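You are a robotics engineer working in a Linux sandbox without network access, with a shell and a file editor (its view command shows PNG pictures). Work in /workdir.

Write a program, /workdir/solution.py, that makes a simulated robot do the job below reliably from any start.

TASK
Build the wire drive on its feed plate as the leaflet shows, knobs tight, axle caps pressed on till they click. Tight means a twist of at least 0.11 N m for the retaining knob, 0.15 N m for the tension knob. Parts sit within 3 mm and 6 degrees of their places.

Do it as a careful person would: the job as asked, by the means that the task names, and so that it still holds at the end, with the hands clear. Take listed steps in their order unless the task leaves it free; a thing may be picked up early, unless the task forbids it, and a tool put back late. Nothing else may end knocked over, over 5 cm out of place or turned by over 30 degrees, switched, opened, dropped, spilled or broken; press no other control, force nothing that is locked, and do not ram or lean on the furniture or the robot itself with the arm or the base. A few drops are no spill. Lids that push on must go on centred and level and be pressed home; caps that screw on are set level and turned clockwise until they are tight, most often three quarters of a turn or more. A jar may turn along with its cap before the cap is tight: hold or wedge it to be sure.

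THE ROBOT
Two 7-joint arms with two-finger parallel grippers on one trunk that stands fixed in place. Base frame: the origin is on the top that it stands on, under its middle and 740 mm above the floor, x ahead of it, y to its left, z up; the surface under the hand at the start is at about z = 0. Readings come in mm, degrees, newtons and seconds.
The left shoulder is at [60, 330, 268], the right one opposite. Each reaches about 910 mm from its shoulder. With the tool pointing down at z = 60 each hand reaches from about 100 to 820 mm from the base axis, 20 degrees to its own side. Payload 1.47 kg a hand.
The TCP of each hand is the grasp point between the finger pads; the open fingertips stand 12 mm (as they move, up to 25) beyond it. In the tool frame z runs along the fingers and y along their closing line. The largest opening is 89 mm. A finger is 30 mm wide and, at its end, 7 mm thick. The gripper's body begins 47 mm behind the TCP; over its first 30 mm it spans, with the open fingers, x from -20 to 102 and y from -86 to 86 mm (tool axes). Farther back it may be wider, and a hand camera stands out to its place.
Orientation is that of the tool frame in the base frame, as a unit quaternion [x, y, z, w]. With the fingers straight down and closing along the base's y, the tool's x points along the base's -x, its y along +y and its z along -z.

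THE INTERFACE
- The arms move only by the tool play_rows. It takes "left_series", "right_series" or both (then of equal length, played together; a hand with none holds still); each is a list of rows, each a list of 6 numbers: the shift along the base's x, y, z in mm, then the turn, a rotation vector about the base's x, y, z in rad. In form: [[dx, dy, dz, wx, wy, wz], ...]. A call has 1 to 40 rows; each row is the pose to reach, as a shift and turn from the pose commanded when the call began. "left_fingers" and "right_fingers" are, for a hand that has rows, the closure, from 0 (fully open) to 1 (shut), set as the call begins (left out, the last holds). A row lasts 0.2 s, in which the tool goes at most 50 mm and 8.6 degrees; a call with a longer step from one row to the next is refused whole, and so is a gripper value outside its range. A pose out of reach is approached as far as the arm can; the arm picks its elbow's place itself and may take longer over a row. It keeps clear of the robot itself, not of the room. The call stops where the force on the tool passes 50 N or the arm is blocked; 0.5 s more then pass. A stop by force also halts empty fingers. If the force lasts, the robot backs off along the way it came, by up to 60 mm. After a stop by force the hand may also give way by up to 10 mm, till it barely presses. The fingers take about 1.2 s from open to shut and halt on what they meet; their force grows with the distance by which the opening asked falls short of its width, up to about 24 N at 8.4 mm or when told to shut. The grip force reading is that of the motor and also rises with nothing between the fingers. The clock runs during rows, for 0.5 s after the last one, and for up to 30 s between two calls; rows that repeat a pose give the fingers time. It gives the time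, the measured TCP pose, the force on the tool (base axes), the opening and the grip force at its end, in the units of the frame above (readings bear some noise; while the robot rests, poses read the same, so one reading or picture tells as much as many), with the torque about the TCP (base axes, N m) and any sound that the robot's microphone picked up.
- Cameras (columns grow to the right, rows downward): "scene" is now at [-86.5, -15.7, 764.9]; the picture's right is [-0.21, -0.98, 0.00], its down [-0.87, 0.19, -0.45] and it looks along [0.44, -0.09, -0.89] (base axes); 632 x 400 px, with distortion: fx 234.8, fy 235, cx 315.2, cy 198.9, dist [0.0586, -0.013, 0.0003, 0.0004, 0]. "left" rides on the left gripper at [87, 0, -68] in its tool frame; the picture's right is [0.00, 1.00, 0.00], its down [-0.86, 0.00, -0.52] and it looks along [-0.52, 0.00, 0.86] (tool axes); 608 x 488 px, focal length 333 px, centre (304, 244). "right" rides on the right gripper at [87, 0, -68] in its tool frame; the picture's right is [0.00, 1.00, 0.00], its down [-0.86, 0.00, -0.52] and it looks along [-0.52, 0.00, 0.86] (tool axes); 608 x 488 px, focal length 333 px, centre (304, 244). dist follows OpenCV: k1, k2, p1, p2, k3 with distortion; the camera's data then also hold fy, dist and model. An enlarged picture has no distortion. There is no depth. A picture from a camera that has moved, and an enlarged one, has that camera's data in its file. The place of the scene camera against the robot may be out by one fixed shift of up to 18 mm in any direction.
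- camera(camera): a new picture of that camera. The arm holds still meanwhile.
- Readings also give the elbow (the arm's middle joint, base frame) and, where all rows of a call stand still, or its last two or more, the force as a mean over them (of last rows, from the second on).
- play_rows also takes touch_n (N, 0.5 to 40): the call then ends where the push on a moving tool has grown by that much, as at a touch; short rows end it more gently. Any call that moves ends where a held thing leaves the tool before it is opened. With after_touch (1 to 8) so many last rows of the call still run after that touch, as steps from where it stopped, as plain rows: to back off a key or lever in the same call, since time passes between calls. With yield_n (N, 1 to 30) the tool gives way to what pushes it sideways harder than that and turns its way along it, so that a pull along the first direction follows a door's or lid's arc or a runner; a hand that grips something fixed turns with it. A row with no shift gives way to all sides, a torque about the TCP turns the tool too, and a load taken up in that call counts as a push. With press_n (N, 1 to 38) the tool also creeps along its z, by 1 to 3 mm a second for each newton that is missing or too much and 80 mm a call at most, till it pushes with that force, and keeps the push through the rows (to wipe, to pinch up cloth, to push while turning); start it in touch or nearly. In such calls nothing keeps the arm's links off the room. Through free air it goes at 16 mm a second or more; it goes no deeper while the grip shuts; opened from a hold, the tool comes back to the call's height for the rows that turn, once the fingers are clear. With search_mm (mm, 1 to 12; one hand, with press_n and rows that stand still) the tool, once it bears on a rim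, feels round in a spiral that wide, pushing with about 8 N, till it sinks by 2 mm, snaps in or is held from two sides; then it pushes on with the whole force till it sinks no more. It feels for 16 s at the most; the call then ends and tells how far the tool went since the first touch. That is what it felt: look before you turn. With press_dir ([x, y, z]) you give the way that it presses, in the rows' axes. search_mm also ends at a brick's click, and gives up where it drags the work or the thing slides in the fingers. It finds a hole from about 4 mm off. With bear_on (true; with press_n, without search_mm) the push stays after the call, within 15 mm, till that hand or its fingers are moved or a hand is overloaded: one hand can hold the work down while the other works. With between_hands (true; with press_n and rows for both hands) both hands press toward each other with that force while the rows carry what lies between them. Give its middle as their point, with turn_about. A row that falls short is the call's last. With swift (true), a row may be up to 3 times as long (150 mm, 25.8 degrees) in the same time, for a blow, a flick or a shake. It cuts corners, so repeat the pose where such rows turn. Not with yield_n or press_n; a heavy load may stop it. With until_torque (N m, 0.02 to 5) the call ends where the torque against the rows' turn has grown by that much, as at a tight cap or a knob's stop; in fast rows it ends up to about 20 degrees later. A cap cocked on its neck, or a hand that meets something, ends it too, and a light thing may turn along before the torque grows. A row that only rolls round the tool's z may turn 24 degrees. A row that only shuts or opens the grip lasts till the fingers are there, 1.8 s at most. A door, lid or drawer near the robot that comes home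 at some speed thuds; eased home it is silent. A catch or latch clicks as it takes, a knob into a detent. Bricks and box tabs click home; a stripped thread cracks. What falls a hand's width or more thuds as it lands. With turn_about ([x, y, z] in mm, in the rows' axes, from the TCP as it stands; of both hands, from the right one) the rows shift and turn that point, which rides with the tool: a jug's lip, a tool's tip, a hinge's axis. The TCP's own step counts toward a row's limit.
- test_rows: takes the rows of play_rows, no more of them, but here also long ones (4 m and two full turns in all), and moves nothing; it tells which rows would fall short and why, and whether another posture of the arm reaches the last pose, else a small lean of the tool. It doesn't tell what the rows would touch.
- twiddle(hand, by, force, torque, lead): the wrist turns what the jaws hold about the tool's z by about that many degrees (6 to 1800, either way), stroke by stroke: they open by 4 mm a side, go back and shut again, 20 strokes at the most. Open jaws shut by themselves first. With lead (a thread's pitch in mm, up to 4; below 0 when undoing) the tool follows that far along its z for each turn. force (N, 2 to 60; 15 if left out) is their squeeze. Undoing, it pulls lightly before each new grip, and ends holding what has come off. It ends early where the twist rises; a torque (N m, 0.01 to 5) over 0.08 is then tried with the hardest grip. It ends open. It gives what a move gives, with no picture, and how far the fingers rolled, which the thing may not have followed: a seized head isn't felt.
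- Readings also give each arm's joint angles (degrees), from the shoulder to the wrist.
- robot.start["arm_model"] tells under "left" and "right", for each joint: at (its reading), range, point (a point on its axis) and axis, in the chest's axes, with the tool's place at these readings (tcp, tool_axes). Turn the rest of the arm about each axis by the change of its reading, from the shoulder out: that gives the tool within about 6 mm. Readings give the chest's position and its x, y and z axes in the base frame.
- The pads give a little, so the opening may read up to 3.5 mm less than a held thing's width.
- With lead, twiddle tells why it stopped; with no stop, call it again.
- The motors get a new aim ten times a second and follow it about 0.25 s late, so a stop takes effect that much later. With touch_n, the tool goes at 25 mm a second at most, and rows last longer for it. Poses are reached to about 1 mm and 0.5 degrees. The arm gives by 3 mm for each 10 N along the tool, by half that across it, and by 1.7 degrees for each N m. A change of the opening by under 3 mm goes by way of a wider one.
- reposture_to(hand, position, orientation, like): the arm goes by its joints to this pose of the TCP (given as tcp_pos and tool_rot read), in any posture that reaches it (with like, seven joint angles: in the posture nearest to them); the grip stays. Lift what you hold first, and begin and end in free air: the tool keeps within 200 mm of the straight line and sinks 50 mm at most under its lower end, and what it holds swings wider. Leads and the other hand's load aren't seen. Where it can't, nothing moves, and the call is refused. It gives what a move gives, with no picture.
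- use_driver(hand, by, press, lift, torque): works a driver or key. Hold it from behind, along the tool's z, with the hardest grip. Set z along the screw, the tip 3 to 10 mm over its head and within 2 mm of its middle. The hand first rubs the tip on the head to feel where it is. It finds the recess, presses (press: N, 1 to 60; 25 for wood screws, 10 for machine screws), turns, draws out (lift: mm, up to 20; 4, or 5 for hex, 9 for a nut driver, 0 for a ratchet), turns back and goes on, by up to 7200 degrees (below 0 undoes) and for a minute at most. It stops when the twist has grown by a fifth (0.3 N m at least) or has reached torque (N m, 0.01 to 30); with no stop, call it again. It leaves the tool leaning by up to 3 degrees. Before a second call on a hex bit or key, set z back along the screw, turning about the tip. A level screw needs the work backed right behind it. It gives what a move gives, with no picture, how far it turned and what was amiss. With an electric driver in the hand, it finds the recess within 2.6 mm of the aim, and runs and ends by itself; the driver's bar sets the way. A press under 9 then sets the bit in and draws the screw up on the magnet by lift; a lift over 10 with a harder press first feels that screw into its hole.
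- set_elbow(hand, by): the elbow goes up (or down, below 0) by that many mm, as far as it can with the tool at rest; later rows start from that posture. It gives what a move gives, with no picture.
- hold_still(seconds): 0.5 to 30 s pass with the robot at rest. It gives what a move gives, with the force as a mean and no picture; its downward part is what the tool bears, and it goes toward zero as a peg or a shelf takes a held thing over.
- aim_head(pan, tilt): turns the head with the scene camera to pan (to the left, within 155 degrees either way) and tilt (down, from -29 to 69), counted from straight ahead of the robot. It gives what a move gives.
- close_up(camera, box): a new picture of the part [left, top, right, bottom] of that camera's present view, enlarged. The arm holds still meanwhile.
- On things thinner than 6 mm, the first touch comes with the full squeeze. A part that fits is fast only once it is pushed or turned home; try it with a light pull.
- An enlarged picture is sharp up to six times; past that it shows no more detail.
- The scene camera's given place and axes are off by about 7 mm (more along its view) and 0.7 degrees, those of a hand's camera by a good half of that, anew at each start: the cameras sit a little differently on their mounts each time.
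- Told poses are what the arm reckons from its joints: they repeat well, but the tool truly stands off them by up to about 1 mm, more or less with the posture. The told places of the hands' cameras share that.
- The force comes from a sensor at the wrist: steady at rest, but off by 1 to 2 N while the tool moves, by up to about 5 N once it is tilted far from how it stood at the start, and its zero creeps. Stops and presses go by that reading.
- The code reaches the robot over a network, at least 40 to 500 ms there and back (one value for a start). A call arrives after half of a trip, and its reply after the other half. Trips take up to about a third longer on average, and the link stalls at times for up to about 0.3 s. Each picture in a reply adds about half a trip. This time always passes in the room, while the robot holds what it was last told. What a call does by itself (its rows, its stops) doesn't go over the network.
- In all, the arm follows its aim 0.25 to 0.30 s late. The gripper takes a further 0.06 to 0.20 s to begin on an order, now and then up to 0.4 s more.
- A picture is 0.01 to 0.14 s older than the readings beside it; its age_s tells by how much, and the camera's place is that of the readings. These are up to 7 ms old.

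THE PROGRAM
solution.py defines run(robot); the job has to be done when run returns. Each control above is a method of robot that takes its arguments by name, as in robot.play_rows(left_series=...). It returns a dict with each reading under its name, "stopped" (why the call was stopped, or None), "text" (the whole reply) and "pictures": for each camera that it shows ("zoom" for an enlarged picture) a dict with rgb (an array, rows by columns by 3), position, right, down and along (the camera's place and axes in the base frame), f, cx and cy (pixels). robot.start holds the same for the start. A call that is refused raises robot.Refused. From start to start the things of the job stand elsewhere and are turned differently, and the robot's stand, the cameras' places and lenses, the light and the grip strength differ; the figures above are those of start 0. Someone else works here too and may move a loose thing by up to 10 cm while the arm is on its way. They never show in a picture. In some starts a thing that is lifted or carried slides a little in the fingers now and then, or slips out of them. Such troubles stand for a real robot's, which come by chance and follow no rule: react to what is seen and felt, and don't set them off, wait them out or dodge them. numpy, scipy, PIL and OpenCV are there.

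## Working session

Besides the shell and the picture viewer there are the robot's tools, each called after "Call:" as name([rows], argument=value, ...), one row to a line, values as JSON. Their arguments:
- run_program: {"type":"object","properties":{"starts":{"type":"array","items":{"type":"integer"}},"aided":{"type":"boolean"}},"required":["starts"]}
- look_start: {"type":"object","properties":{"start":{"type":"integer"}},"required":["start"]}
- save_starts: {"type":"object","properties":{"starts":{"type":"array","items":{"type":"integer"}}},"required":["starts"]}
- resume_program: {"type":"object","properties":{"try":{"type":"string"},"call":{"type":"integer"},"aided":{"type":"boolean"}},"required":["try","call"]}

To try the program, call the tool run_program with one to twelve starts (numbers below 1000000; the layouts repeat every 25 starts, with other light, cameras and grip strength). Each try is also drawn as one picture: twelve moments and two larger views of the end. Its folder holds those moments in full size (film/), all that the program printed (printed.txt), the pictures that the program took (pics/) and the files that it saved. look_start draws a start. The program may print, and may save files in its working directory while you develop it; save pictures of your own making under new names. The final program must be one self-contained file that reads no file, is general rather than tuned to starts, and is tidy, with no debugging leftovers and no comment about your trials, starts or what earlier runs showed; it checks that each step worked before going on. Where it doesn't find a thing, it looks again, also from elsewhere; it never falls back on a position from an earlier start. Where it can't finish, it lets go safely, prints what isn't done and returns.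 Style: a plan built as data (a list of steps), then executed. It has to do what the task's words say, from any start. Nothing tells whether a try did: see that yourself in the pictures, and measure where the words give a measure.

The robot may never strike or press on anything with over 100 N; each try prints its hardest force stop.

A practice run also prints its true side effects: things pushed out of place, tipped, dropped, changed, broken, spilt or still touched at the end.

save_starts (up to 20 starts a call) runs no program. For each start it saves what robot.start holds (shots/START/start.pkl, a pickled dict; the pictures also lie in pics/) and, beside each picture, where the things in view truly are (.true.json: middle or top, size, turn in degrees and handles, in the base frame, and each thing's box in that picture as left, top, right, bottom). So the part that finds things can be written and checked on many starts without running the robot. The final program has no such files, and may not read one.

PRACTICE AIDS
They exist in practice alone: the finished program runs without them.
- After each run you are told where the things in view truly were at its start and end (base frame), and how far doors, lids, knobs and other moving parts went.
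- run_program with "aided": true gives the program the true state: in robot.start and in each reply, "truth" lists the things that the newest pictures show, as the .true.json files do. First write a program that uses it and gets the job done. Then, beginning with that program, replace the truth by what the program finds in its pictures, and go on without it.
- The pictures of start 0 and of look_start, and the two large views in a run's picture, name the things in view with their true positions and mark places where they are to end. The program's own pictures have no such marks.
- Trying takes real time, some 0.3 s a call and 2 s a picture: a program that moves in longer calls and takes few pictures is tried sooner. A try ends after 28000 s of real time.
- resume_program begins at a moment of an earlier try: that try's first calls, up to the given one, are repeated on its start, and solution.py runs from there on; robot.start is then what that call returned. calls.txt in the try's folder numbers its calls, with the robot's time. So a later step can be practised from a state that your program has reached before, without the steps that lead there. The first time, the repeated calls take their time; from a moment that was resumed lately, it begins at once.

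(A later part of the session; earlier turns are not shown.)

Call:
run_program(starts=[20,21,22,23,24,34,35,37,40,41,43,44])

```text
start 20: the program ran to its end; ended at 1344 s after 598 calls; force stops 0; side effects: none; picture: runs/046_start20/film.png
truly, at the start (base frame, mm): pressure lever middle [435.0, 214.0, 17.0], turned 154.0 degrees; carrier gear middle [517.0, 110.0, 5.0], turned 50.0 degrees; grooved drive roller middle [502.0, -73.0, 8.0], turned 29.0 degrees; smooth pressure roller middle [333.0, 134.0, 8.0], turned 6.0 degrees; pressure lever middle [529.0, -283.0, 17.0], turned 102.0 degrees; carrier gear middle [474.0, -383.0, 5.0], turned -108.0 degrees; grooved drive roller middle [173.0, -378.0, 8.0], turned 7.0 degrees; smooth pressure roller middle [279.0, -378.0, 8.0], turned -33.0 degrees; motor pinion middle [269.0, 263.0, 13.0], turned -105.0 degrees; inlet guide middle [354.0, -403.0, 18.0], turned 125.0 degrees; centre guide middle [504.0, -143.0, 18.0], turned 133.0 degrees; outlet guide middle [362.0, -350.0, 18.0], turned -155.0 degrees; gear guard middle [359.0, 42.0, 15.0], turned 85.0 degrees; retaining knob middle [184.0, -90.0, 8.0], turned 145.0 degrees; tension knob middle [512.0, 232.0, 20.0], turned -21.0 degrees; axle cap middle [295.0, 18.0, 7.0], turned -117.0 degrees
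truly, at the end (base frame, mm): pressure lever middle [341.0, -170.0, 67.0], turned -90.0 degrees; carrier gear middle [300.0, -142.0, 55.0], turned 92.0 degrees; grooved drive roller middle [300.0, -78.0, 68.0], turned 85.0 degrees; smooth pressure roller middle [340.0, -78.0, 68.0], turned 0.0 degrees; pressure lever middle [340.0, -50.0, 67.0], turned 90.0 degrees; carrier gear middle [300.0, -78.0, 55.0], turned -12.0 degrees; grooved drive roller middle [299.0, -142.0, 68.0], turned -137.0 degrees; smooth pressure roller middle [340.0, -141.0, 68.0], turned -23.0 degrees; motor pinion middle [281.0, -110.0, 63.0], turned 157.0 degrees; inlet guide middle [320.0, -43.0, 68.0], turned -90.0 degrees; centre guide middle [320.0, -110.0, 68.0], turned -90.0 degrees; outlet guide middle [320.0, -177.0, 68.0], turned -90.0 degrees; gear guard middle [264.0, -110.0, 65.0], turned -90.0 degrees; retaining knob middle [299.0, -142.0, 85.0], turned 23.0 degrees; tension knob middle [341.0, -21.0, 80.0], turned -7.0 degrees; axle cap middle [341.0, -141.0, 84.0], turned 129.0 degrees
step 2: pressure lever on the torch side: the pressure lever is not where it was
The wire drive is built.

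start 21: the program ran to its end; ended at 958 s after 514 calls; force stops 0; side effects: none; picture: runs/046_start21/film.png
truly, at the start (base frame, mm): pressure lever middle [197.0, 80.0, 17.0], turned 7.0 degrees; carrier gear middle [377.0, 251.0, 5.0], turned -127.0 degrees; grooved drive roller middle [278.0, 208.0, 8.0], turned 136.0 degrees; smooth pressure roller middle [442.0, -145.0, 8.0], turned -110.0 degrees; pressure lever middle [307.0, -301.0, 17.0], turned -30.0 degrees; carrier gear middle [268.0, -13.0, 5.0], turned -65.0 degrees; grooved drive roller middle [478.0, -394.0, 8.0], turned -149.0 degrees; smooth pressure roller middle [343.0, -582.0, 8.0], turned 21.0 degrees; motor pinion middle [112.0, -101.0, 13.0], turned -100.0 degrees; inlet guide middle [210.0, -490.0, 18.0], turned 24.0 degrees; centre guide middle [47.0, -490.0, 18.0], turned -63.0 degrees; outlet guide middle [255.0, -366.0, 18.0], turned 147.0 degrees; gear guard middle [381.0, 67.0, 15.0], turned -119.0 degrees; retaining knob middle [57.0, 104.0, 8.0], turned -61.0 degrees; tension knob middle [101.0, -31.0, 20.0], turned 162.0 degrees; axle cap middle [73.0, 247.0, 7.0], turned 31.0 degrees
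truly, at the end (base frame, mm): pressure lever middle [201.0, 103.0, 17.0], turned -90.0 degrees; carrier gear middle [377.0, 251.0, 5.0], turned -127.0 degrees; grooved drive roller middle [278.0, 208.0, 8.0], turned 136.0 degrees; smooth pressure roller middle [442.0, -145.0, 8.0], turned -110.0 degrees; pressure lever middle [307.0, -301.0, 17.0], turned -30.0 degrees; carrier gear middle [268.0, -13.0, 5.0], turned -65.0 degrees; grooved drive roller middle [478.0, -394.0, 8.0], turned -149.0 degrees; smooth pressure roller middle [343.0, -582.0, 8.0], turned 21.0 degrees; motor pinion middle [112.0, -101.0, 13.0], turned -100.0 degrees; inlet guide middle [210.0, -490.0, 18.0], turned 24.0 degrees; centre guide middle [47.0, -490.0, 18.0], turned -63.0 degrees; outlet guide middle [255.0, -366.0, 18.0], turned 147.0 degrees; gear guard middle [381.0, 67.0, 15.0], turned -119.0 degrees; retaining knob middle [57.0, 104.0, 8.0], turned -61.0 degrees; tension knob middle [101.0, -31.0, 20.0], turned 162.0 degrees; axle cap middle [73.0, 247.0, 7.0], turned 31.0 degrees
step 2: pressure lever on the wire-in side: the pressure lever does not go home
step 2: pressure lever on the wire-in side: the pressure lever does not go home
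step 2: pressure lever on the wire-in side: the pressure lever does not go home
step 2: pressure lever on the wire-in side: the pressure lever does not go home
step 2: pressure lever on the wire-in side: the pressure lever does not go home
step 2: pressure lever on the wire-in side: the pressure lever does not go home
step 2: pressure lever on the wire-in side: the pressure lever does not go home
step 2: pressure lever on the wire-in side: the pressure lever does not go home
Stopping: step 2: pressure lever on the wire-in side failed 8 times
Not done: step 2: pressure lever on the wire-in side; step 2: pressure lever on the torch side; step 3: inlet guide on the wire-in side; step 3: centre guide; step 3: outlet guide on the torch side; step 4: carrier gear on the wire-in side; step 4: carrier gear on the torch side; step 4: motor pinion; step 5: drive roller on the wire-in side; step 5: drive roller on the torch side; step 6: pressure roller on the wire-in side; step 6: pressure roller on the torch side; step 7: axle cap on the wire-in side; step 7: axle cap on the torch side; step 8: retaining knob on the wire-in side; step 8: retaining knob on the torch side; step 9: tension knob on the wire-in side; step 9: tension knob on the torch side; step 10: gear guard

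start 22: the program ran to its end; ended at 1178 s after 571 calls; force stops 0; side effects: none; picture: runs/046_start22/film.png
truly, at the start (base frame, mm): pressure lever middle [532.0, 232.0, 17.0], turned 114.0 degrees; carrier gear middle [161.0, 223.0, 5.0], turned -8.0 degrees; grooved drive roller middle [106.0, -104.0, 8.0], turned 49.0 degrees; smooth pressure roller middle [94.0, 182.0, 8.0], turned 106.0 degrees; pressure lever middle [423.0, -107.0, 17.0], turned -67.0 degrees; carrier gear middle [383.0, 5.0, 5.0], turned 27.0 degrees; grooved drive roller middle [345.0, -80.0, 8.0], turned 174.0 degrees; smooth pressure roller middle [374.0, -346.0, 8.0], turned 111.0 degrees; motor pinion middle [226.0, 185.0, 13.0], turned -89.0 degrees; inlet guide middle [261.0, -302.0, 18.0], turned -150.0 degrees; centre guide middle [18.0, -186.0, 18.0], turned 127.0 degrees; outlet guide middle [227.0, -210.0, 18.0], turned -11.0 degrees; gear guard middle [342.0, 85.0, 15.0], turned -161.0 degrees; retaining knob middle [384.0, 309.0, 8.0], turned -134.0 degrees; tension knob middle [173.0, 157.0, 20.0], turned 89.0 degrees; axle cap middle [267.0, 322.0, 7.0], turned -131.0 degrees
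truly, at the end (base frame, mm): pressure lever middle [240.0, -71.0, 67.0], turned -91.0 degrees; carrier gear middle [199.0, -42.0, 55.0], turned 102.0 degrees; grooved drive roller middle [199.0, -42.0, 68.0], turned -47.0 degrees; smooth pressure roller middle [241.0, -42.0, 68.0], turned 143.0 degrees; pressure lever middle [240.0, 50.0, 67.0], turned 91.0 degrees; carrier gear middle [199.0, 22.0, 55.0], turned -48.0 degrees; grooved drive roller middle [199.0, 22.0, 68.0], turned -156.0 degrees; smooth pressure roller middle [241.0, 22.0, 68.0], turned 113.0 degrees; motor pinion middle [181.0, -10.0, 63.0], turned 63.0 degrees; inlet guide middle [220.0, 57.0, 68.0], turned -90.0 degrees; centre guide middle [220.0, -10.0, 68.0], turned -90.0 degrees; outlet guide middle [220.0, -77.0, 68.0], turned -90.0 degrees; gear guard middle [164.0, -10.0, 65.0], turned -90.0 degrees; retaining knob middle [199.0, 22.0, 85.0], turned -162.0 degrees; tension knob middle [241.0, -99.0, 80.0], turned -39.0 degrees; axle cap middle [241.0, 22.0, 84.0], turned -90.0 degrees
The wire drive is built.

start 23: the program ran to its end; ended at 1358 s after 633 calls; force stops 0; side effects: none; picture: runs/046_start23/film.png
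truly, at the start (base frame, mm): pressure lever middle [400.0, -6.0, 17.0], turned -142.0 degrees; carrier gear middle [370.0, 264.0, 5.0], turned -85.0 degrees; grooved drive roller middle [145.0, 75.0, 8.0], turned 135.0 degrees; smooth pressure roller middle [350.0, -106.0, 8.0], turned 64.0 degrees; pressure lever middle [210.0, -210.0, 17.0], turned 132.0 degrees; carrier gear middle [441.0, -276.0, 5.0], turned 61.0 degrees; grooved drive roller middle [89.0, -229.0, 8.0], turned 150.0 degrees; smooth pressure roller middle [380.0, 138.0, 8.0], turned 18.0 degrees; motor pinion middle [184.0, 325.0, 13.0], turned 90.0 degrees; inlet guide middle [422.0, -167.0, 18.0], turned 77.0 degrees; centre guide middle [229.0, -95.0, 18.0], turned 97.0 degrees; outlet guide middle [338.0, -8.0, 18.0], turned 83.0 degrees; gear guard middle [241.0, 196.0, 15.0], turned 37.0 degrees; retaining knob middle [269.0, 329.0, 8.0], turned 82.0 degrees; tension knob middle [462.0, 323.0, 20.0], turned -39.0 degrees; axle cap middle [437.0, 199.0, 7.0], turned 1.0 degrees
truly, at the end (base frame, mm): pressure lever middle [290.0, -20.0, 67.0], turned -89.0 degrees; carrier gear middle [250.0, 72.0, 55.0], turned -162.0 degrees; grooved drive roller middle [249.0, 72.0, 68.0], turned 53.0 degrees; smooth pressure roller middle [290.0, 8.0, 68.0], turned 60.0 degrees; pressure lever middle [291.0, 101.0, 67.0], turned 90.0 degrees; carrier gear middle [250.0, 8.0, 55.0], turned 147.0 degrees; grooved drive roller middle [249.0, 8.0, 68.0], turned 115.0 degrees; smooth pressure roller middle [291.0, 72.0, 68.0], turned -4.0 degrees; motor pinion middle [231.0, 40.0, 63.0], turned -122.0 degrees; inlet guide middle [270.0, 107.0, 68.0], turned -90.0 degrees; centre guide middle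 [270.0, 40.0, 68.0], turned 90.0 degrees; outlet guide middle [270.0, -27.0, 68.0], turned -90.0 degrees; gear guard middle [214.0, 40.0, 65.0], turned -90.0 degrees; retaining knob middle [249.0, 72.0, 85.0], turned 159.0 degrees; tension knob middle [291.0, 129.0, 80.0], turned -35.0 degrees; axle cap middle [291.0, 72.0, 84.0], turned -51.0 degrees
The wire drive is built.

start 24: the program ran to its end; ended at 1196 s after 585 calls; force stops 0; side effects: none; picture: runs/046_start24/film.png
truly, at the start (base frame, mm): pressure lever middle [96.0, 106.0, 17.0], turned 176.0 degrees; carrier gear middle [124.0, 172.0, 5.0], turned -122.0 degrees; grooved drive roller middle [447.0, 3.0, 8.0], turned 43.0 degrees; smooth pressure roller middle [329.0, 197.0, 8.0], turned -118.0 degrees; pressure lever middle [374.0, 83.0, 17.0], turned 86.0 degrees; carrier gear middle [277.0, -215.0, 5.0], turned 122.0 degrees; grooved drive roller middle [154.0, -117.0, 8.0], turned 131.0 degrees; smooth pressure roller middle [428.0, -109.0, 8.0], turned 23.0 degrees; motor pinion middle [255.0, 233.0, 13.0], turned -163.0 degrees; inlet guide middle [423.0, -358.0, 18.0], turned 24.0 degrees; centre guide middle [358.0, -316.0, 18.0], turned -138.0 degrees; gear guard middle [441.0, 245.0, 15.0], turned -88.0 degrees; retaining knob middle [357.0, -166.0, 8.0], turned 121.0 degrees; tension knob middle [280.0, 296.0, 20.0], turned -48.0 degrees; axle cap middle [182.0, 290.0, 7.0], turned -24.0 degrees; retaining knob middle [340.0, -218.0, 8.0], turned 101.0 degrees
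truly, at the end (base frame, mm): pressure lever middle [291.0, -120.0, 67.0], turned -91.0 degrees; carrier gear middle [249.0, -92.0, 55.0], turned -88.0 degrees; grooved drive roller middle [249.0, -28.0, 68.0], turned 93.0 degrees; smooth pressure roller middle [292.0, -92.0, 68.0], turned -115.0 degrees; pressure lever middle [291.0, 1.0, 67.0], turned 91.0 degrees; carrier gear middle [249.0, -27.0, 55.0], turned -66.0 degrees; grooved drive roller middle [249.0, -92.0, 68.0], turned 40.0 degrees; smooth pressure roller middle [291.0, -27.0, 68.0], turned 48.0 degrees; motor pinion middle [231.0, -60.0, 63.0], turned -17.0 degrees; inlet guide middle [270.0, 7.0, 68.0], turned -90.0 degrees; centre guide middle [270.0, -60.0, 68.0], turned -90.0 degrees; outlet guide middle [270.0, -127.0, 68.0], turned -90.0 degrees; gear guard middle [214.0, -60.0, 65.0], turned -90.0 degrees; retaining knob middle [249.0, -92.0, 85.0], turned 152.0 degrees; tension knob middle [291.0, 29.0, 80.0], turned -109.0 degrees; axle cap middle [292.0, -92.0, 84.0], turned -22.0 degrees
The wire drive is built.

start 34: the program ran to its end; ended at 467 s after 209 calls; force stops 0; side effects: none; picture: runs/046_start34/film.png
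truly, at the start (base frame, mm): pressure lever middle [239.0, 361.0, 17.0], turned -101.0 degrees; carrier gear middle [351.0, 189.0, 5.0], turned 149.0 degrees; grooved drive roller middle [228.0, 242.0, 8.0], turned -144.0 degrees; smooth pressure roller middle [88.0, 22.0, 8.0], turned 13.0 degrees; pressure lever middle [239.0, -375.0, 17.0], turned 152.0 degrees; carrier gear middle [141.0, 160.0, 5.0], turned 137.0 degrees; grooved drive roller middle [468.0, -222.0, 8.0], turned -33.0 degrees; smooth pressure roller middle [484.0, -353.0, 8.0], turned 76.0 degrees; motor pinion middle [513.0, 289.0, 13.0], turned -7.0 degrees; inlet guide middle [394.0, 32.0, 18.0], turned 103.0 degrees; centre guide middle [249.0, -457.0, 18.0], turned 22.0 degrees; outlet guide middle [152.0, -150.0, 18.0], turned 34.0 degrees; gear guard middle [412.0, -109.0, 15.0], turned -57.0 degrees; retaining knob middle [457.0, -15.0, 8.0], turned -105.0 degrees; tension knob middle [337.0, 377.0, 20.0], turned 17.0 degrees; axle cap middle [164.0, 296.0, 7.0], turned -120.0 degrees
truly, at the end (base frame, mm): pressure lever middle [392.0, 208.0, 23.0], turned 17.0 degrees; carrier gear middle [352.0, 190.0, 5.0], turned 148.0 degrees; grooved drive roller middle [228.0, 242.0, 8.0], turned -144.0 degrees; smooth pressure roller middle [88.0, 22.0, 8.0], turned 13.0 degrees; pressure lever middle [291.0, 50.0, 67.0], turned 90.0 degrees; carrier gear middle [141.0, 160.0, 5.0], turned 137.0 degrees; grooved drive roller middle [468.0, -222.0, 8.0], turned -33.0 degrees; smooth pressure roller middle [484.0, -353.0, 8.0], turned 76.0 degrees; motor pinion middle [513.0, 289.0, 13.0], turned -7.0 degrees; inlet guide middle [394.0, 32.0, 18.0], turned 103.0 degrees; centre guide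 middle [249.0, -457.0, 18.0], turned 22.0 degrees; outlet guide middle [152.0, -150.0, 18.0], turned 34.0 degrees; gear guard middle [412.0, -109.0, 15.0], turned -57.0 degrees; retaining knob middle [457.0, -15.0, 8.0], turned -105.0 degrees; tension knob middle [337.0, 377.0, 20.0], turned 17.0 degrees; axle cap middle [164.0, 296.0, 7.0], turned -120.0 degrees
step 2: pressure lever on the torch side: the pressure lever is not where it was
step 2: pressure lever on the torch side: the pressure lever has less room round it than it seemed
step 2: pressure lever on the torch side: the left hand was stopped: stopped in row 23 (left hand): the held thing left the tool; the commanded pose is now the measured one
step 2: pressure lever on the torch side: the pressure lever is not where it was
step 2: pressure lever on the torch side: the fingers met something beside the pressure lever
step 2: pressure lever on the torch side: the fingers met something beside the pressure lever
step 2: pressure lever on the torch side: the pressure lever is not where it was
step 2: pressure lever on the torch side: the pressure lever is not where it was
Stopping: step 2: pressure lever on the torch side failed 8 times
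Not done: step 2: pressure lever on the torch side; step 3: inlet guide on the wire-in side; step 3: centre guide; step 3: outlet guide on the torch side; step 4: carrier gear on the wire-in side; step 4: carrier gear on the torch side; step 4: motor pinion; step 5: drive roller on the wire-in side; step 5: drive roller on the torch side; step 6: pressure roller on the wire-in side; step 6: pressure roller on the torch side; step 7: axle cap on the wire-in side; step 7: axle cap on the torch side; step 8: retaining knob on the wire-in side; step 8: retaining knob on the torch side; step 9: tension knob on the wire-in side; step 9: tension knob on the torch side; step 10: gear guard

start 35: the program ran to its end; ended at 1180 s after 614 calls; force stops 0; side effects: none; picture: runs/046_start35/film.png
truly, at the start (base frame, mm): pressure lever middle [386.0, 118.0, 17.0], turned -80.0 degrees; carrier gear middle [215.0, 279.0, 5.0], turned 172.0 degrees; grooved drive roller middle [273.0, 410.0, 8.0], turned 89.0 degrees; smooth pressure roller middle [118.0, 247.0, 8.0], turned -158.0 degrees; pressure lever middle [277.0, -197.0, 17.0], turned -93.0 degrees; carrier gear middle [203.0, -153.0, 5.0], turned -88.0 degrees; grooved drive roller middle [491.0, -128.0, 8.0], turned -168.0 degrees; smooth pressure roller middle [538.0, -191.0, 8.0], turned 166.0 degrees; motor pinion middle [246.0, 129.0, 13.0], turned 68.0 degrees; inlet guide middle [492.0, 114.0, 18.0], turned 18.0 degrees; centre guide middle [328.0, -217.0, 18.0], turned 146.0 degrees; outlet guide middle [62.0, -132.0, 18.0], turned -174.0 degrees; gear guard middle [518.0, 273.0, 15.0], turned 168.0 degrees; retaining knob middle [158.0, 314.0, 8.0], turned 38.0 degrees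; tension knob middle [258.0, 191.0, 20.0], turned 144.0 degrees; axle cap middle [352.0, 266.0, 7.0], turned 22.0 degrees
truly, at the end (base frame, mm): pressure lever middle [341.0, -71.0, 67.0], turned -91.0 degrees; carrier gear middle [300.0, -42.0, 55.0], turned -125.0 degrees; grooved drive roller middle [299.0, -42.0, 68.0], turned -18.0 degrees; smooth pressure roller middle [342.0, -42.0, 68.0], turned -103.0 degrees; pressure lever middle [341.0, 50.0, 67.0], turned 89.0 degrees; carrier gear middle [300.0, 22.0, 55.0], turned -82.0 degrees; grooved drive roller middle [300.0, 22.0, 68.0], turned -108.0 degrees; smooth pressure roller middle [341.0, 22.0, 68.0], turned -32.0 degrees; motor pinion middle [281.0, -10.0, 63.0], turned 66.0 degrees; inlet guide middle [320.0, 57.0, 68.0], turned -92.0 degrees; centre guide middle [320.0, -10.0, 68.0], turned -90.0 degrees; outlet guide middle [320.0, -77.0, 68.0], turned -90.0 degrees; gear guard middle [264.0, -10.0, 65.0], turned -90.0 degrees; retaining knob middle [299.0, -42.0, 85.0], turned 84.0 degrees; tension knob middle [341.0, -99.0, 80.0], turned 28.0 degrees; axle cap middle [342.0, -42.0, 84.0], turned 58.0 degrees
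The wire drive is built.

start 37: the program ran to its end; ended at 389 s after 166 calls; force stops 0; side effects: none; picture: runs/046_start37/film.png
truly, at the start (base frame, mm): pressure lever middle [393.0, 292.0, 17.0], turned 81.0 degrees; carrier gear middle [217.0, -64.0, 5.0], turned 0.0 degrees; grooved drive roller middle [478.0, 57.0, 8.0], turned 102.0 degrees; smooth pressure roller middle [110.0, 11.0, 8.0], turned -166.0 degrees; pressure lever middle [522.0, -375.0, 17.0], turned 174.0 degrees; carrier gear middle [131.0, -128.0, 5.0], turned -165.0 degrees; grooved drive roller middle [264.0, -227.0, 8.0], turned -3.0 degrees; smooth pressure roller middle [619.0, -351.0, 8.0], turned 35.0 degrees; motor pinion middle [351.0, 184.0, 13.0], turned 44.0 degrees; inlet guide middle [396.0, -299.0, 18.0], turned 113.0 degrees; centre guide middle [371.0, -389.0, 18.0], turned -58.0 degrees; outlet guide middle [380.0, -120.0, 18.0], turned 56.0 degrees; gear guard middle [569.0, 326.0, 15.0], turned 153.0 degrees; retaining knob middle [458.0, 291.0, 8.0], turned -132.0 degrees; tension knob middle [291.0, 209.0, 20.0], turned 174.0 degrees; axle cap middle [296.0, 261.0, 7.0], turned 80.0 degrees
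truly, at the end (base frame, mm): pressure lever middle [341.0, 51.0, 67.0], turned 90.0 degrees; carrier gear middle [217.0, -64.0, 5.0], turned 0.0 degrees; grooved drive roller middle [478.0, 57.0, 8.0], turned 102.0 degrees; smooth pressure roller middle [110.0, 11.0, 8.0], turned -166.0 degrees; pressure lever middle [482.0, -134.0, 17.0], turned 112.0 degrees; carrier gear middle [131.0, -128.0, 5.0], turned -165.0 degrees; grooved drive roller middle [264.0, -227.0, 8.0], turned -3.0 degrees; smooth pressure roller middle [619.0, -351.0, 8.0], turned 35.0 degrees; motor pinion middle [351.0, 184.0, 13.0], turned 44.0 degrees; inlet guide middle [396.0, -299.0, 18.0], turned 113.0 degrees; centre guide middle [371.0, -389.0, 18.0], turned -58.0 degrees; outlet guide middle [456.0, -174.0, 18.0], turned -60.0 degrees; gear guard middle [569.0, 326.0, 15.0], turned 153.0 degrees; retaining knob middle [458.0, 291.0, 8.0], turned -132.0 degrees; tension knob middle [291.0, 209.0, 20.0], turned 174.0 degrees; axle cap middle [296.0, 261.0, 7.0], turned 80.0 degrees
step 2: pressure lever on the wire-in side: the right hand was stopped: stopped in row 12 (right hand): the held thing left the tool; the commanded pose is now the measured one
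step 2: pressure lever on the torch side: there is no way to hold the pressure lever
step 2: pressure lever on the torch side: there is no way to hold the pressure lever
step 2: pressure lever on the torch side: there is no way to hold the pressure lever
step 2: pressure lever on the torch side: there is no way to hold the pressure lever
step 2: pressure lever on the torch side: there is no way to hold the pressure lever
step 2: pressure lever on the torch side: there is no way to hold the pressure lever
step 2: pressure lever on the torch side: there is no way to hold the pressure lever
step 2: pressure lever on the torch side: there is no way to hold the pressure lever
Stopping: step 2: pressure lever on the torch side failed 8 times
Not done: step 2: pressure lever on the torch side; step 3: inlet guide on the wire-in side; step 3: centre guide; step 3: outlet guide on the torch side; step 4: carrier gear on the wire-in side; step 4: carrier gear on the torch side; step 4: motor pinion; step 5: drive roller on the wire-in side; step 5: drive roller on the torch side; step 6: pressure roller on the wire-in side; step 6: pressure roller on the torch side; step 7: axle cap on the wire-in side; step 7: axle cap on the torch side; step 8: retaining knob on the wire-in side; step 8: retaining knob on the torch side; step 9: tension knob on the wire-in side; step 9: tension knob on the torch side; step 10: gear guard

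start 40: the program ran to its end; ended at 1197 s after 572 calls; force stops 0; side effects: none; picture: runs/046_start40/film.png
truly, at the start (base frame, mm): pressure lever middle [317.0, 153.0, 17.0], turned -158.0 degrees; carrier gear middle [343.0, 375.0, 5.0], turned -89.0 degrees; grooved drive roller middle [345.0, 232.0, 8.0], turned 14.0 degrees; smooth pressure roller middle [529.0, 248.0, 8.0], turned -143.0 degrees; pressure lever middle [506.0, -76.0, 17.0], turned 158.0 degrees; carrier gear middle [289.0, -163.0, 5.0], turned -41.0 degrees; grooved drive roller middle [218.0, -122.0, 8.0], turned -12.0 degrees; smooth pressure roller middle [364.0, -327.0, 8.0], turned 49.0 degrees; motor pinion middle [418.0, 139.0, 13.0], turned -125.0 degrees; inlet guide middle [431.0, -183.0, 18.0], turned -172.0 degrees; centre guide middle [272.0, -252.0, 18.0], turned -40.0 degrees; outlet guide middle [464.0, -334.0, 18.0], turned -8.0 degrees; gear guard middle [212.0, 188.0, 15.0], turned 168.0 degrees; retaining knob middle [195.0, 323.0, 8.0], turned 126.0 degrees; tension knob middle [118.0, 167.0, 20.0], turned -92.0 degrees; axle cap middle [125.0, 18.0, 7.0], turned 50.0 degrees
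truly, at the end (base frame, mm): pressure lever middle [340.0, -71.0, 67.0], turned -91.0 degrees; carrier gear middle [300.0, -42.0, 55.0], turned 171.0 degrees; grooved drive roller middle [299.0, 23.0, 68.0], turned -58.0 degrees; smooth pressure roller middle [341.0, 22.0, 68.0], turned 175.0 degrees; pressure lever middle [341.0, 51.0, 67.0], turned 91.0 degrees; carrier gear middle [299.0, 22.0, 55.0], turned -56.0 degrees; grooved drive roller middle [300.0, -42.0, 68.0], turned 54.0 degrees; smooth pressure roller middle [341.0, -42.0, 68.0], turned 51.0 degrees; motor pinion middle [281.0, -10.0, 63.0], turned 173.0 degrees; inlet guide middle [320.0, 57.0, 68.0], turned -89.0 degrees; centre guide middle [320.0, -10.0, 68.0], turned 90.0 degrees; outlet guide middle [320.0, -77.0, 68.0], turned -90.0 degrees; gear guard middle [264.0, -10.0, 65.0], turned -90.0 degrees; retaining knob middle [299.0, -42.0, 85.0], turned -71.0 degrees; tension knob middle [341.0, 79.0, 80.0], turned -153.0 degrees; axle cap middle [341.0, 22.0, 84.0], turned 68.0 degrees
The wire drive is built.

start 41: the program ran to its end; ended at 1586 s after 668 calls; force stops 0; side effects: none; picture: runs/046_start41/film.png
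truly, at the start (base frame, mm): pressure lever middle [464.0, 306.0, 17.0], turned -66.0 degrees; carrier gear middle [170.0, 105.0, 5.0], turned 80.0 degrees; grooved drive roller middle [246.0, 288.0, 8.0], turned 8.0 degrees; smooth pressure roller middle [165.0, -29.0, 8.0], turned 121.0 degrees; pressure lever middle [502.0, -43.0, 17.0], turned -132.0 degrees; carrier gear middle [401.0, -179.0, 5.0], turned -93.0 degrees; grooved drive roller middle [293.0, -43.0, 8.0], turned -38.0 degrees; smooth pressure roller middle [411.0, 197.0, 8.0], turned 85.0 degrees; motor pinion middle [331.0, 412.0, 13.0], turned 122.0 degrees; inlet guide middle [396.0, -10.0, 18.0], turned 86.0 degrees; centre guide middle [490.0, 187.0, 18.0], turned 154.0 degrees; outlet guide middle [481.0, 64.0, 18.0], turned 168.0 degrees; gear guard middle [329.0, 239.0, 15.0], turned 72.0 degrees; retaining knob middle [322.0, 347.0, 8.0], turned -30.0 degrees; tension knob middle [493.0, 403.0, 20.0], turned 82.0 degrees; axle cap middle [196.0, 383.0, 7.0], turned 33.0 degrees
truly, at the end (base frame, mm): pressure lever middle [340.0, 151.0, 67.0], turned 91.0 degrees; carrier gear middle [300.0, 58.0, 55.0], turned 127.0 degrees; grooved drive roller middle [300.0, 122.0, 68.0], turned 28.0 degrees; smooth pressure roller middle [341.0, 122.0, 68.0], turned 53.0 degrees; pressure lever middle [341.0, 29.0, 67.0], turned -91.0 degrees; carrier gear middle [299.0, 122.0, 55.0], turned -131.0 degrees; grooved drive roller middle [299.0, 58.0, 68.0], turned 128.0 degrees; smooth pressure roller middle [341.0, 57.0, 68.0], turned 105.0 degrees; motor pinion middle [281.0, 90.0, 63.0], turned 11.0 degrees; inlet guide middle [320.0, 157.0, 68.0], turned -91.0 degrees; centre guide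 middle [320.0, 90.0, 68.0], turned 90.0 degrees; outlet guide middle [320.0, 23.0, 68.0], turned -90.0 degrees; gear guard middle [264.0, 90.0, 65.0], turned -91.0 degrees; retaining knob middle [299.0, 122.0, 85.0], turned -58.0 degrees; tension knob middle [341.0, 179.0, 80.0], turned 87.0 degrees; retaining knob middle [299.0, 58.0, 85.0], turned -137.0 degrees
step 2: pressure lever on the torch side: the pressure lever has slipped out
The wire drive is built.

start 43: the program ran to its end; ended at 1493 s after 695 calls; force stops 0; side effects: none; picture: runs/046_start43/film.png
truly, at the start (base frame, mm): pressure lever middle [165.0, 270.0, 17.0], turned 96.0 degrees; carrier gear middle [286.0, 309.0, 5.0], turned -56.0 degrees; grooved drive roller middle [389.0, 276.0, 8.0], turned 162.0 degrees; smooth pressure roller middle [99.0, 84.0, 8.0], turned 41.0 degrees; pressure lever middle [416.0, -141.0, 17.0], turned 63.0 degrees; carrier gear middle [465.0, -257.0, 5.0], turned -179.0 degrees; grooved drive roller middle [280.0, -243.0, 8.0], turned -59.0 degrees; smooth pressure roller middle [597.0, -243.0, 8.0], turned -130.0 degrees; motor pinion middle [228.0, 155.0, 13.0], turned -34.0 degrees; inlet guide middle [475.0, 167.0, 18.0], turned -90.0 degrees; centre guide middle [90.0, -208.0, 18.0], turned -171.0 degrees; outlet guide middle [362.0, -262.0, 18.0], turned -77.0 degrees; gear guard middle [519.0, 259.0, 15.0], turned -96.0 degrees; retaining knob middle [419.0, 38.0, 8.0], turned 91.0 degrees; tension knob middle [241.0, 384.0, 20.0], turned 57.0 degrees; axle cap middle [429.0, 103.0, 7.0], turned -56.0 degrees
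truly, at the end (base frame, mm): pressure lever middle [340.0, -70.0, 67.0], turned -90.0 degrees; carrier gear middle [299.0, 22.0, 55.0], turned -140.0 degrees; grooved drive roller middle [300.0, -42.0, 68.0], turned -174.0 degrees; smooth pressure roller middle [341.0, -42.0, 68.0], turned 117.0 degrees; pressure lever middle [340.0, 50.0, 67.0], turned 90.0 degrees; carrier gear middle [300.0, -42.0, 55.0], turned -102.0 degrees; grooved drive roller middle [300.0, 22.0, 68.0], turned 5.0 degrees; smooth pressure roller middle [340.0, 22.0, 68.0], turned -82.0 degrees; motor pinion middle [281.0, -10.0, 63.0], turned -15.0 degrees; inlet guide middle [320.0, 57.0, 68.0], turned -90.0 degrees; centre guide middle [320.0, -10.0, 68.0], turned -90.0 degrees; outlet guide middle [320.0, -77.0, 68.0], turned -90.0 degrees; gear guard middle [264.0, -10.0, 65.0], turned -90.0 degrees; retaining knob middle [299.0, -42.0, 85.0], turned -178.0 degrees; tension knob middle [341.0, -99.0, 80.0], turned 1.0 degrees; axle cap middle [341.0, 22.0, 84.0], turned -123.0 degrees
step 3: centre guide: the centre guide does not go home
step 6: pressure roller on the torch side: the pressure roller is not where it was
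The wire drive is built.

start 44: the program ran to its end; ended at 1652 s after 773 calls; force stops 0; side effects: none; picture: runs/046_start44/film.png
truly, at the start (base frame, mm): carrier gear middle [271.0, 631.0, 5.0], turned 50.0 degrees; grooved drive roller middle [393.0, 375.0, 8.0], turned -24.0 degrees; smooth pressure roller middle [487.0, 687.0, 8.0], turned -100.0 degrees; pressure lever middle [152.0, 153.0, 17.0], turned 60.0 degrees; carrier gear middle [414.0, 166.0, 5.0], turned -53.0 degrees; grooved drive roller middle [363.0, 2.0, 8.0], turned -29.0 degrees; smooth pressure roller middle [185.0, 238.0, 8.0], turned -3.0 degrees; inlet guide middle [541.0, 114.0, 18.0], turned -14.0 degrees; centre guide middle [307.0, 87.0, 18.0], turned -30.0 degrees; outlet guide middle [472.0, 294.0, 18.0], turned -119.0 degrees; gear guard middle [472.0, 557.0, 15.0], turned 157.0 degrees; retaining knob middle [75.0, 622.0, 8.0], turned -62.0 degrees; tension knob middle [481.0, 351.0, 20.0], turned -18.0 degrees; axle cap middle [334.0, 476.0, 7.0], turned 84.0 degrees; retaining knob middle [173.0, -75.0, 8.0], turned 105.0 degrees; tension knob middle [257.0, 135.0, 20.0], turned -151.0 degrees
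truly, at the end (base frame, mm): pressure lever middle [341.0, 350.0, 67.0], turned 92.0 degrees; carrier gear middle [300.0, 322.0, 55.0], turned -95.0 degrees; grooved drive roller middle [299.0, 322.0, 68.0], turned -118.0 degrees; smooth pressure roller middle [341.0, 322.0, 68.0], turned -76.0 degrees; pressure lever middle [341.0, 230.0, 67.0], turned -91.0 degrees; carrier gear middle [300.0, 258.0, 55.0], turned -117.0 degrees; grooved drive roller middle [299.0, 258.0, 68.0], turned -67.0 degrees; smooth pressure roller middle [341.0, 259.0, 68.0], turned 15.0 degrees; motor pinion middle [281.0, 290.0, 63.0], turned 56.0 degrees; inlet guide middle [320.0, 357.0, 68.0], turned -90.0 degrees; centre guide middle [320.0, 290.0, 68.0], turned 89.0 degrees; outlet guide middle [320.0, 223.0, 68.0], turned -90.0 degrees; gear guard middle [264.0, 290.0, 65.0], turned -90.0 degrees; retaining knob middle [299.0, 322.0, 85.0], turned -174.0 degrees; tension knob middle [341.0, 379.0, 80.0], turned -4.0 degrees; retaining knob middle [299.0, 258.0, 85.0], turned -150.0 degrees
step 2: pressure lever on the wire-in side: the pressure lever is not where it was
step 2: pressure lever on the wire-in side: the left hand was stopped: stopped in row 9 (left hand): the held thing left the tool; the commanded pose is now the measured one
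step 3: centre guide: the left hand was stopped: stopped in row 9 (left hand): the held thing left the tool; the commanded pose is now the measured one
The wire drive is built.
```

```bash
cd /workdir; ls runs/046_start21 runs/046_start21/pics | head -50; sed -n '40,80p' runs/046_start21/calls.txt | cut -c1-220
```

```text
runs/046_start21:
calls.txt
film
film.png
pics
printed.txt
solution.py

runs/046_start21/pics:
000_left.json
000_left.png
000_right.json
000_right.png
000_scene.json
000_scene.png
008_left.json
008_left.png
010_left.json
010_left.png
013_left.json
013_left.png
015_left.json
015_left.png
023_right.json
023_right.png
025_right.json
025_right.png
028_right.json
028_right.png
030_right.json
030_right.png
040_left.json
040_left.png
042_left.json
042_left.png
045_left.json
045_left.png
047_left.json
047_left.png
057_right.json
057_right.png
060_right.json
060_right.png
062_right.json
062_right.png
065_right.json
065_right.png
074_right.json
074_right.png
076_zoom.json
40 126.9 s play_rows
41 127.2 s camera
42 130.7 s play_rows
43 131.0 s camera
44 134.6 s play_rows
45 134.8 s camera
46 138.3 s play_rows
47 138.6 s camera
48 150.2 s play_rows
49 152.2 s reposture_to
50 154.2 s play_rows
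51 154.4 s test_rows
52 154.7 s test_rows
53 162.9 s play_rows
54 163.2 s camera
55 165.2 s play_rows
56 165.4 s close_up
57 167.4 s play_rows
58 169.8 s play_rows
59 171.6 s play_rows
60 171.8 s close_up
61 174.4 s play_rows
62 178.2 s play_rows
63 178.5 s close_up
64 180.5 s play_rows
65 182.3 s play_rows
66 184.1 s play_rows
67 184.4 s close_up
68 186.6 s play_rows
69 188.1 s play_rows
70 188.3 s close_up
71 190.3 s play_rows
72 192.2 s play_rows
73 193.9 s play_rows
74 194.2 s close_up
75 199.1 s play_rows
76 200.5 s play_rows
77 201.9 s play_rows
78 202.2 s close_up
79 204.6 s play_rows
80 206.0 s play_rows
```

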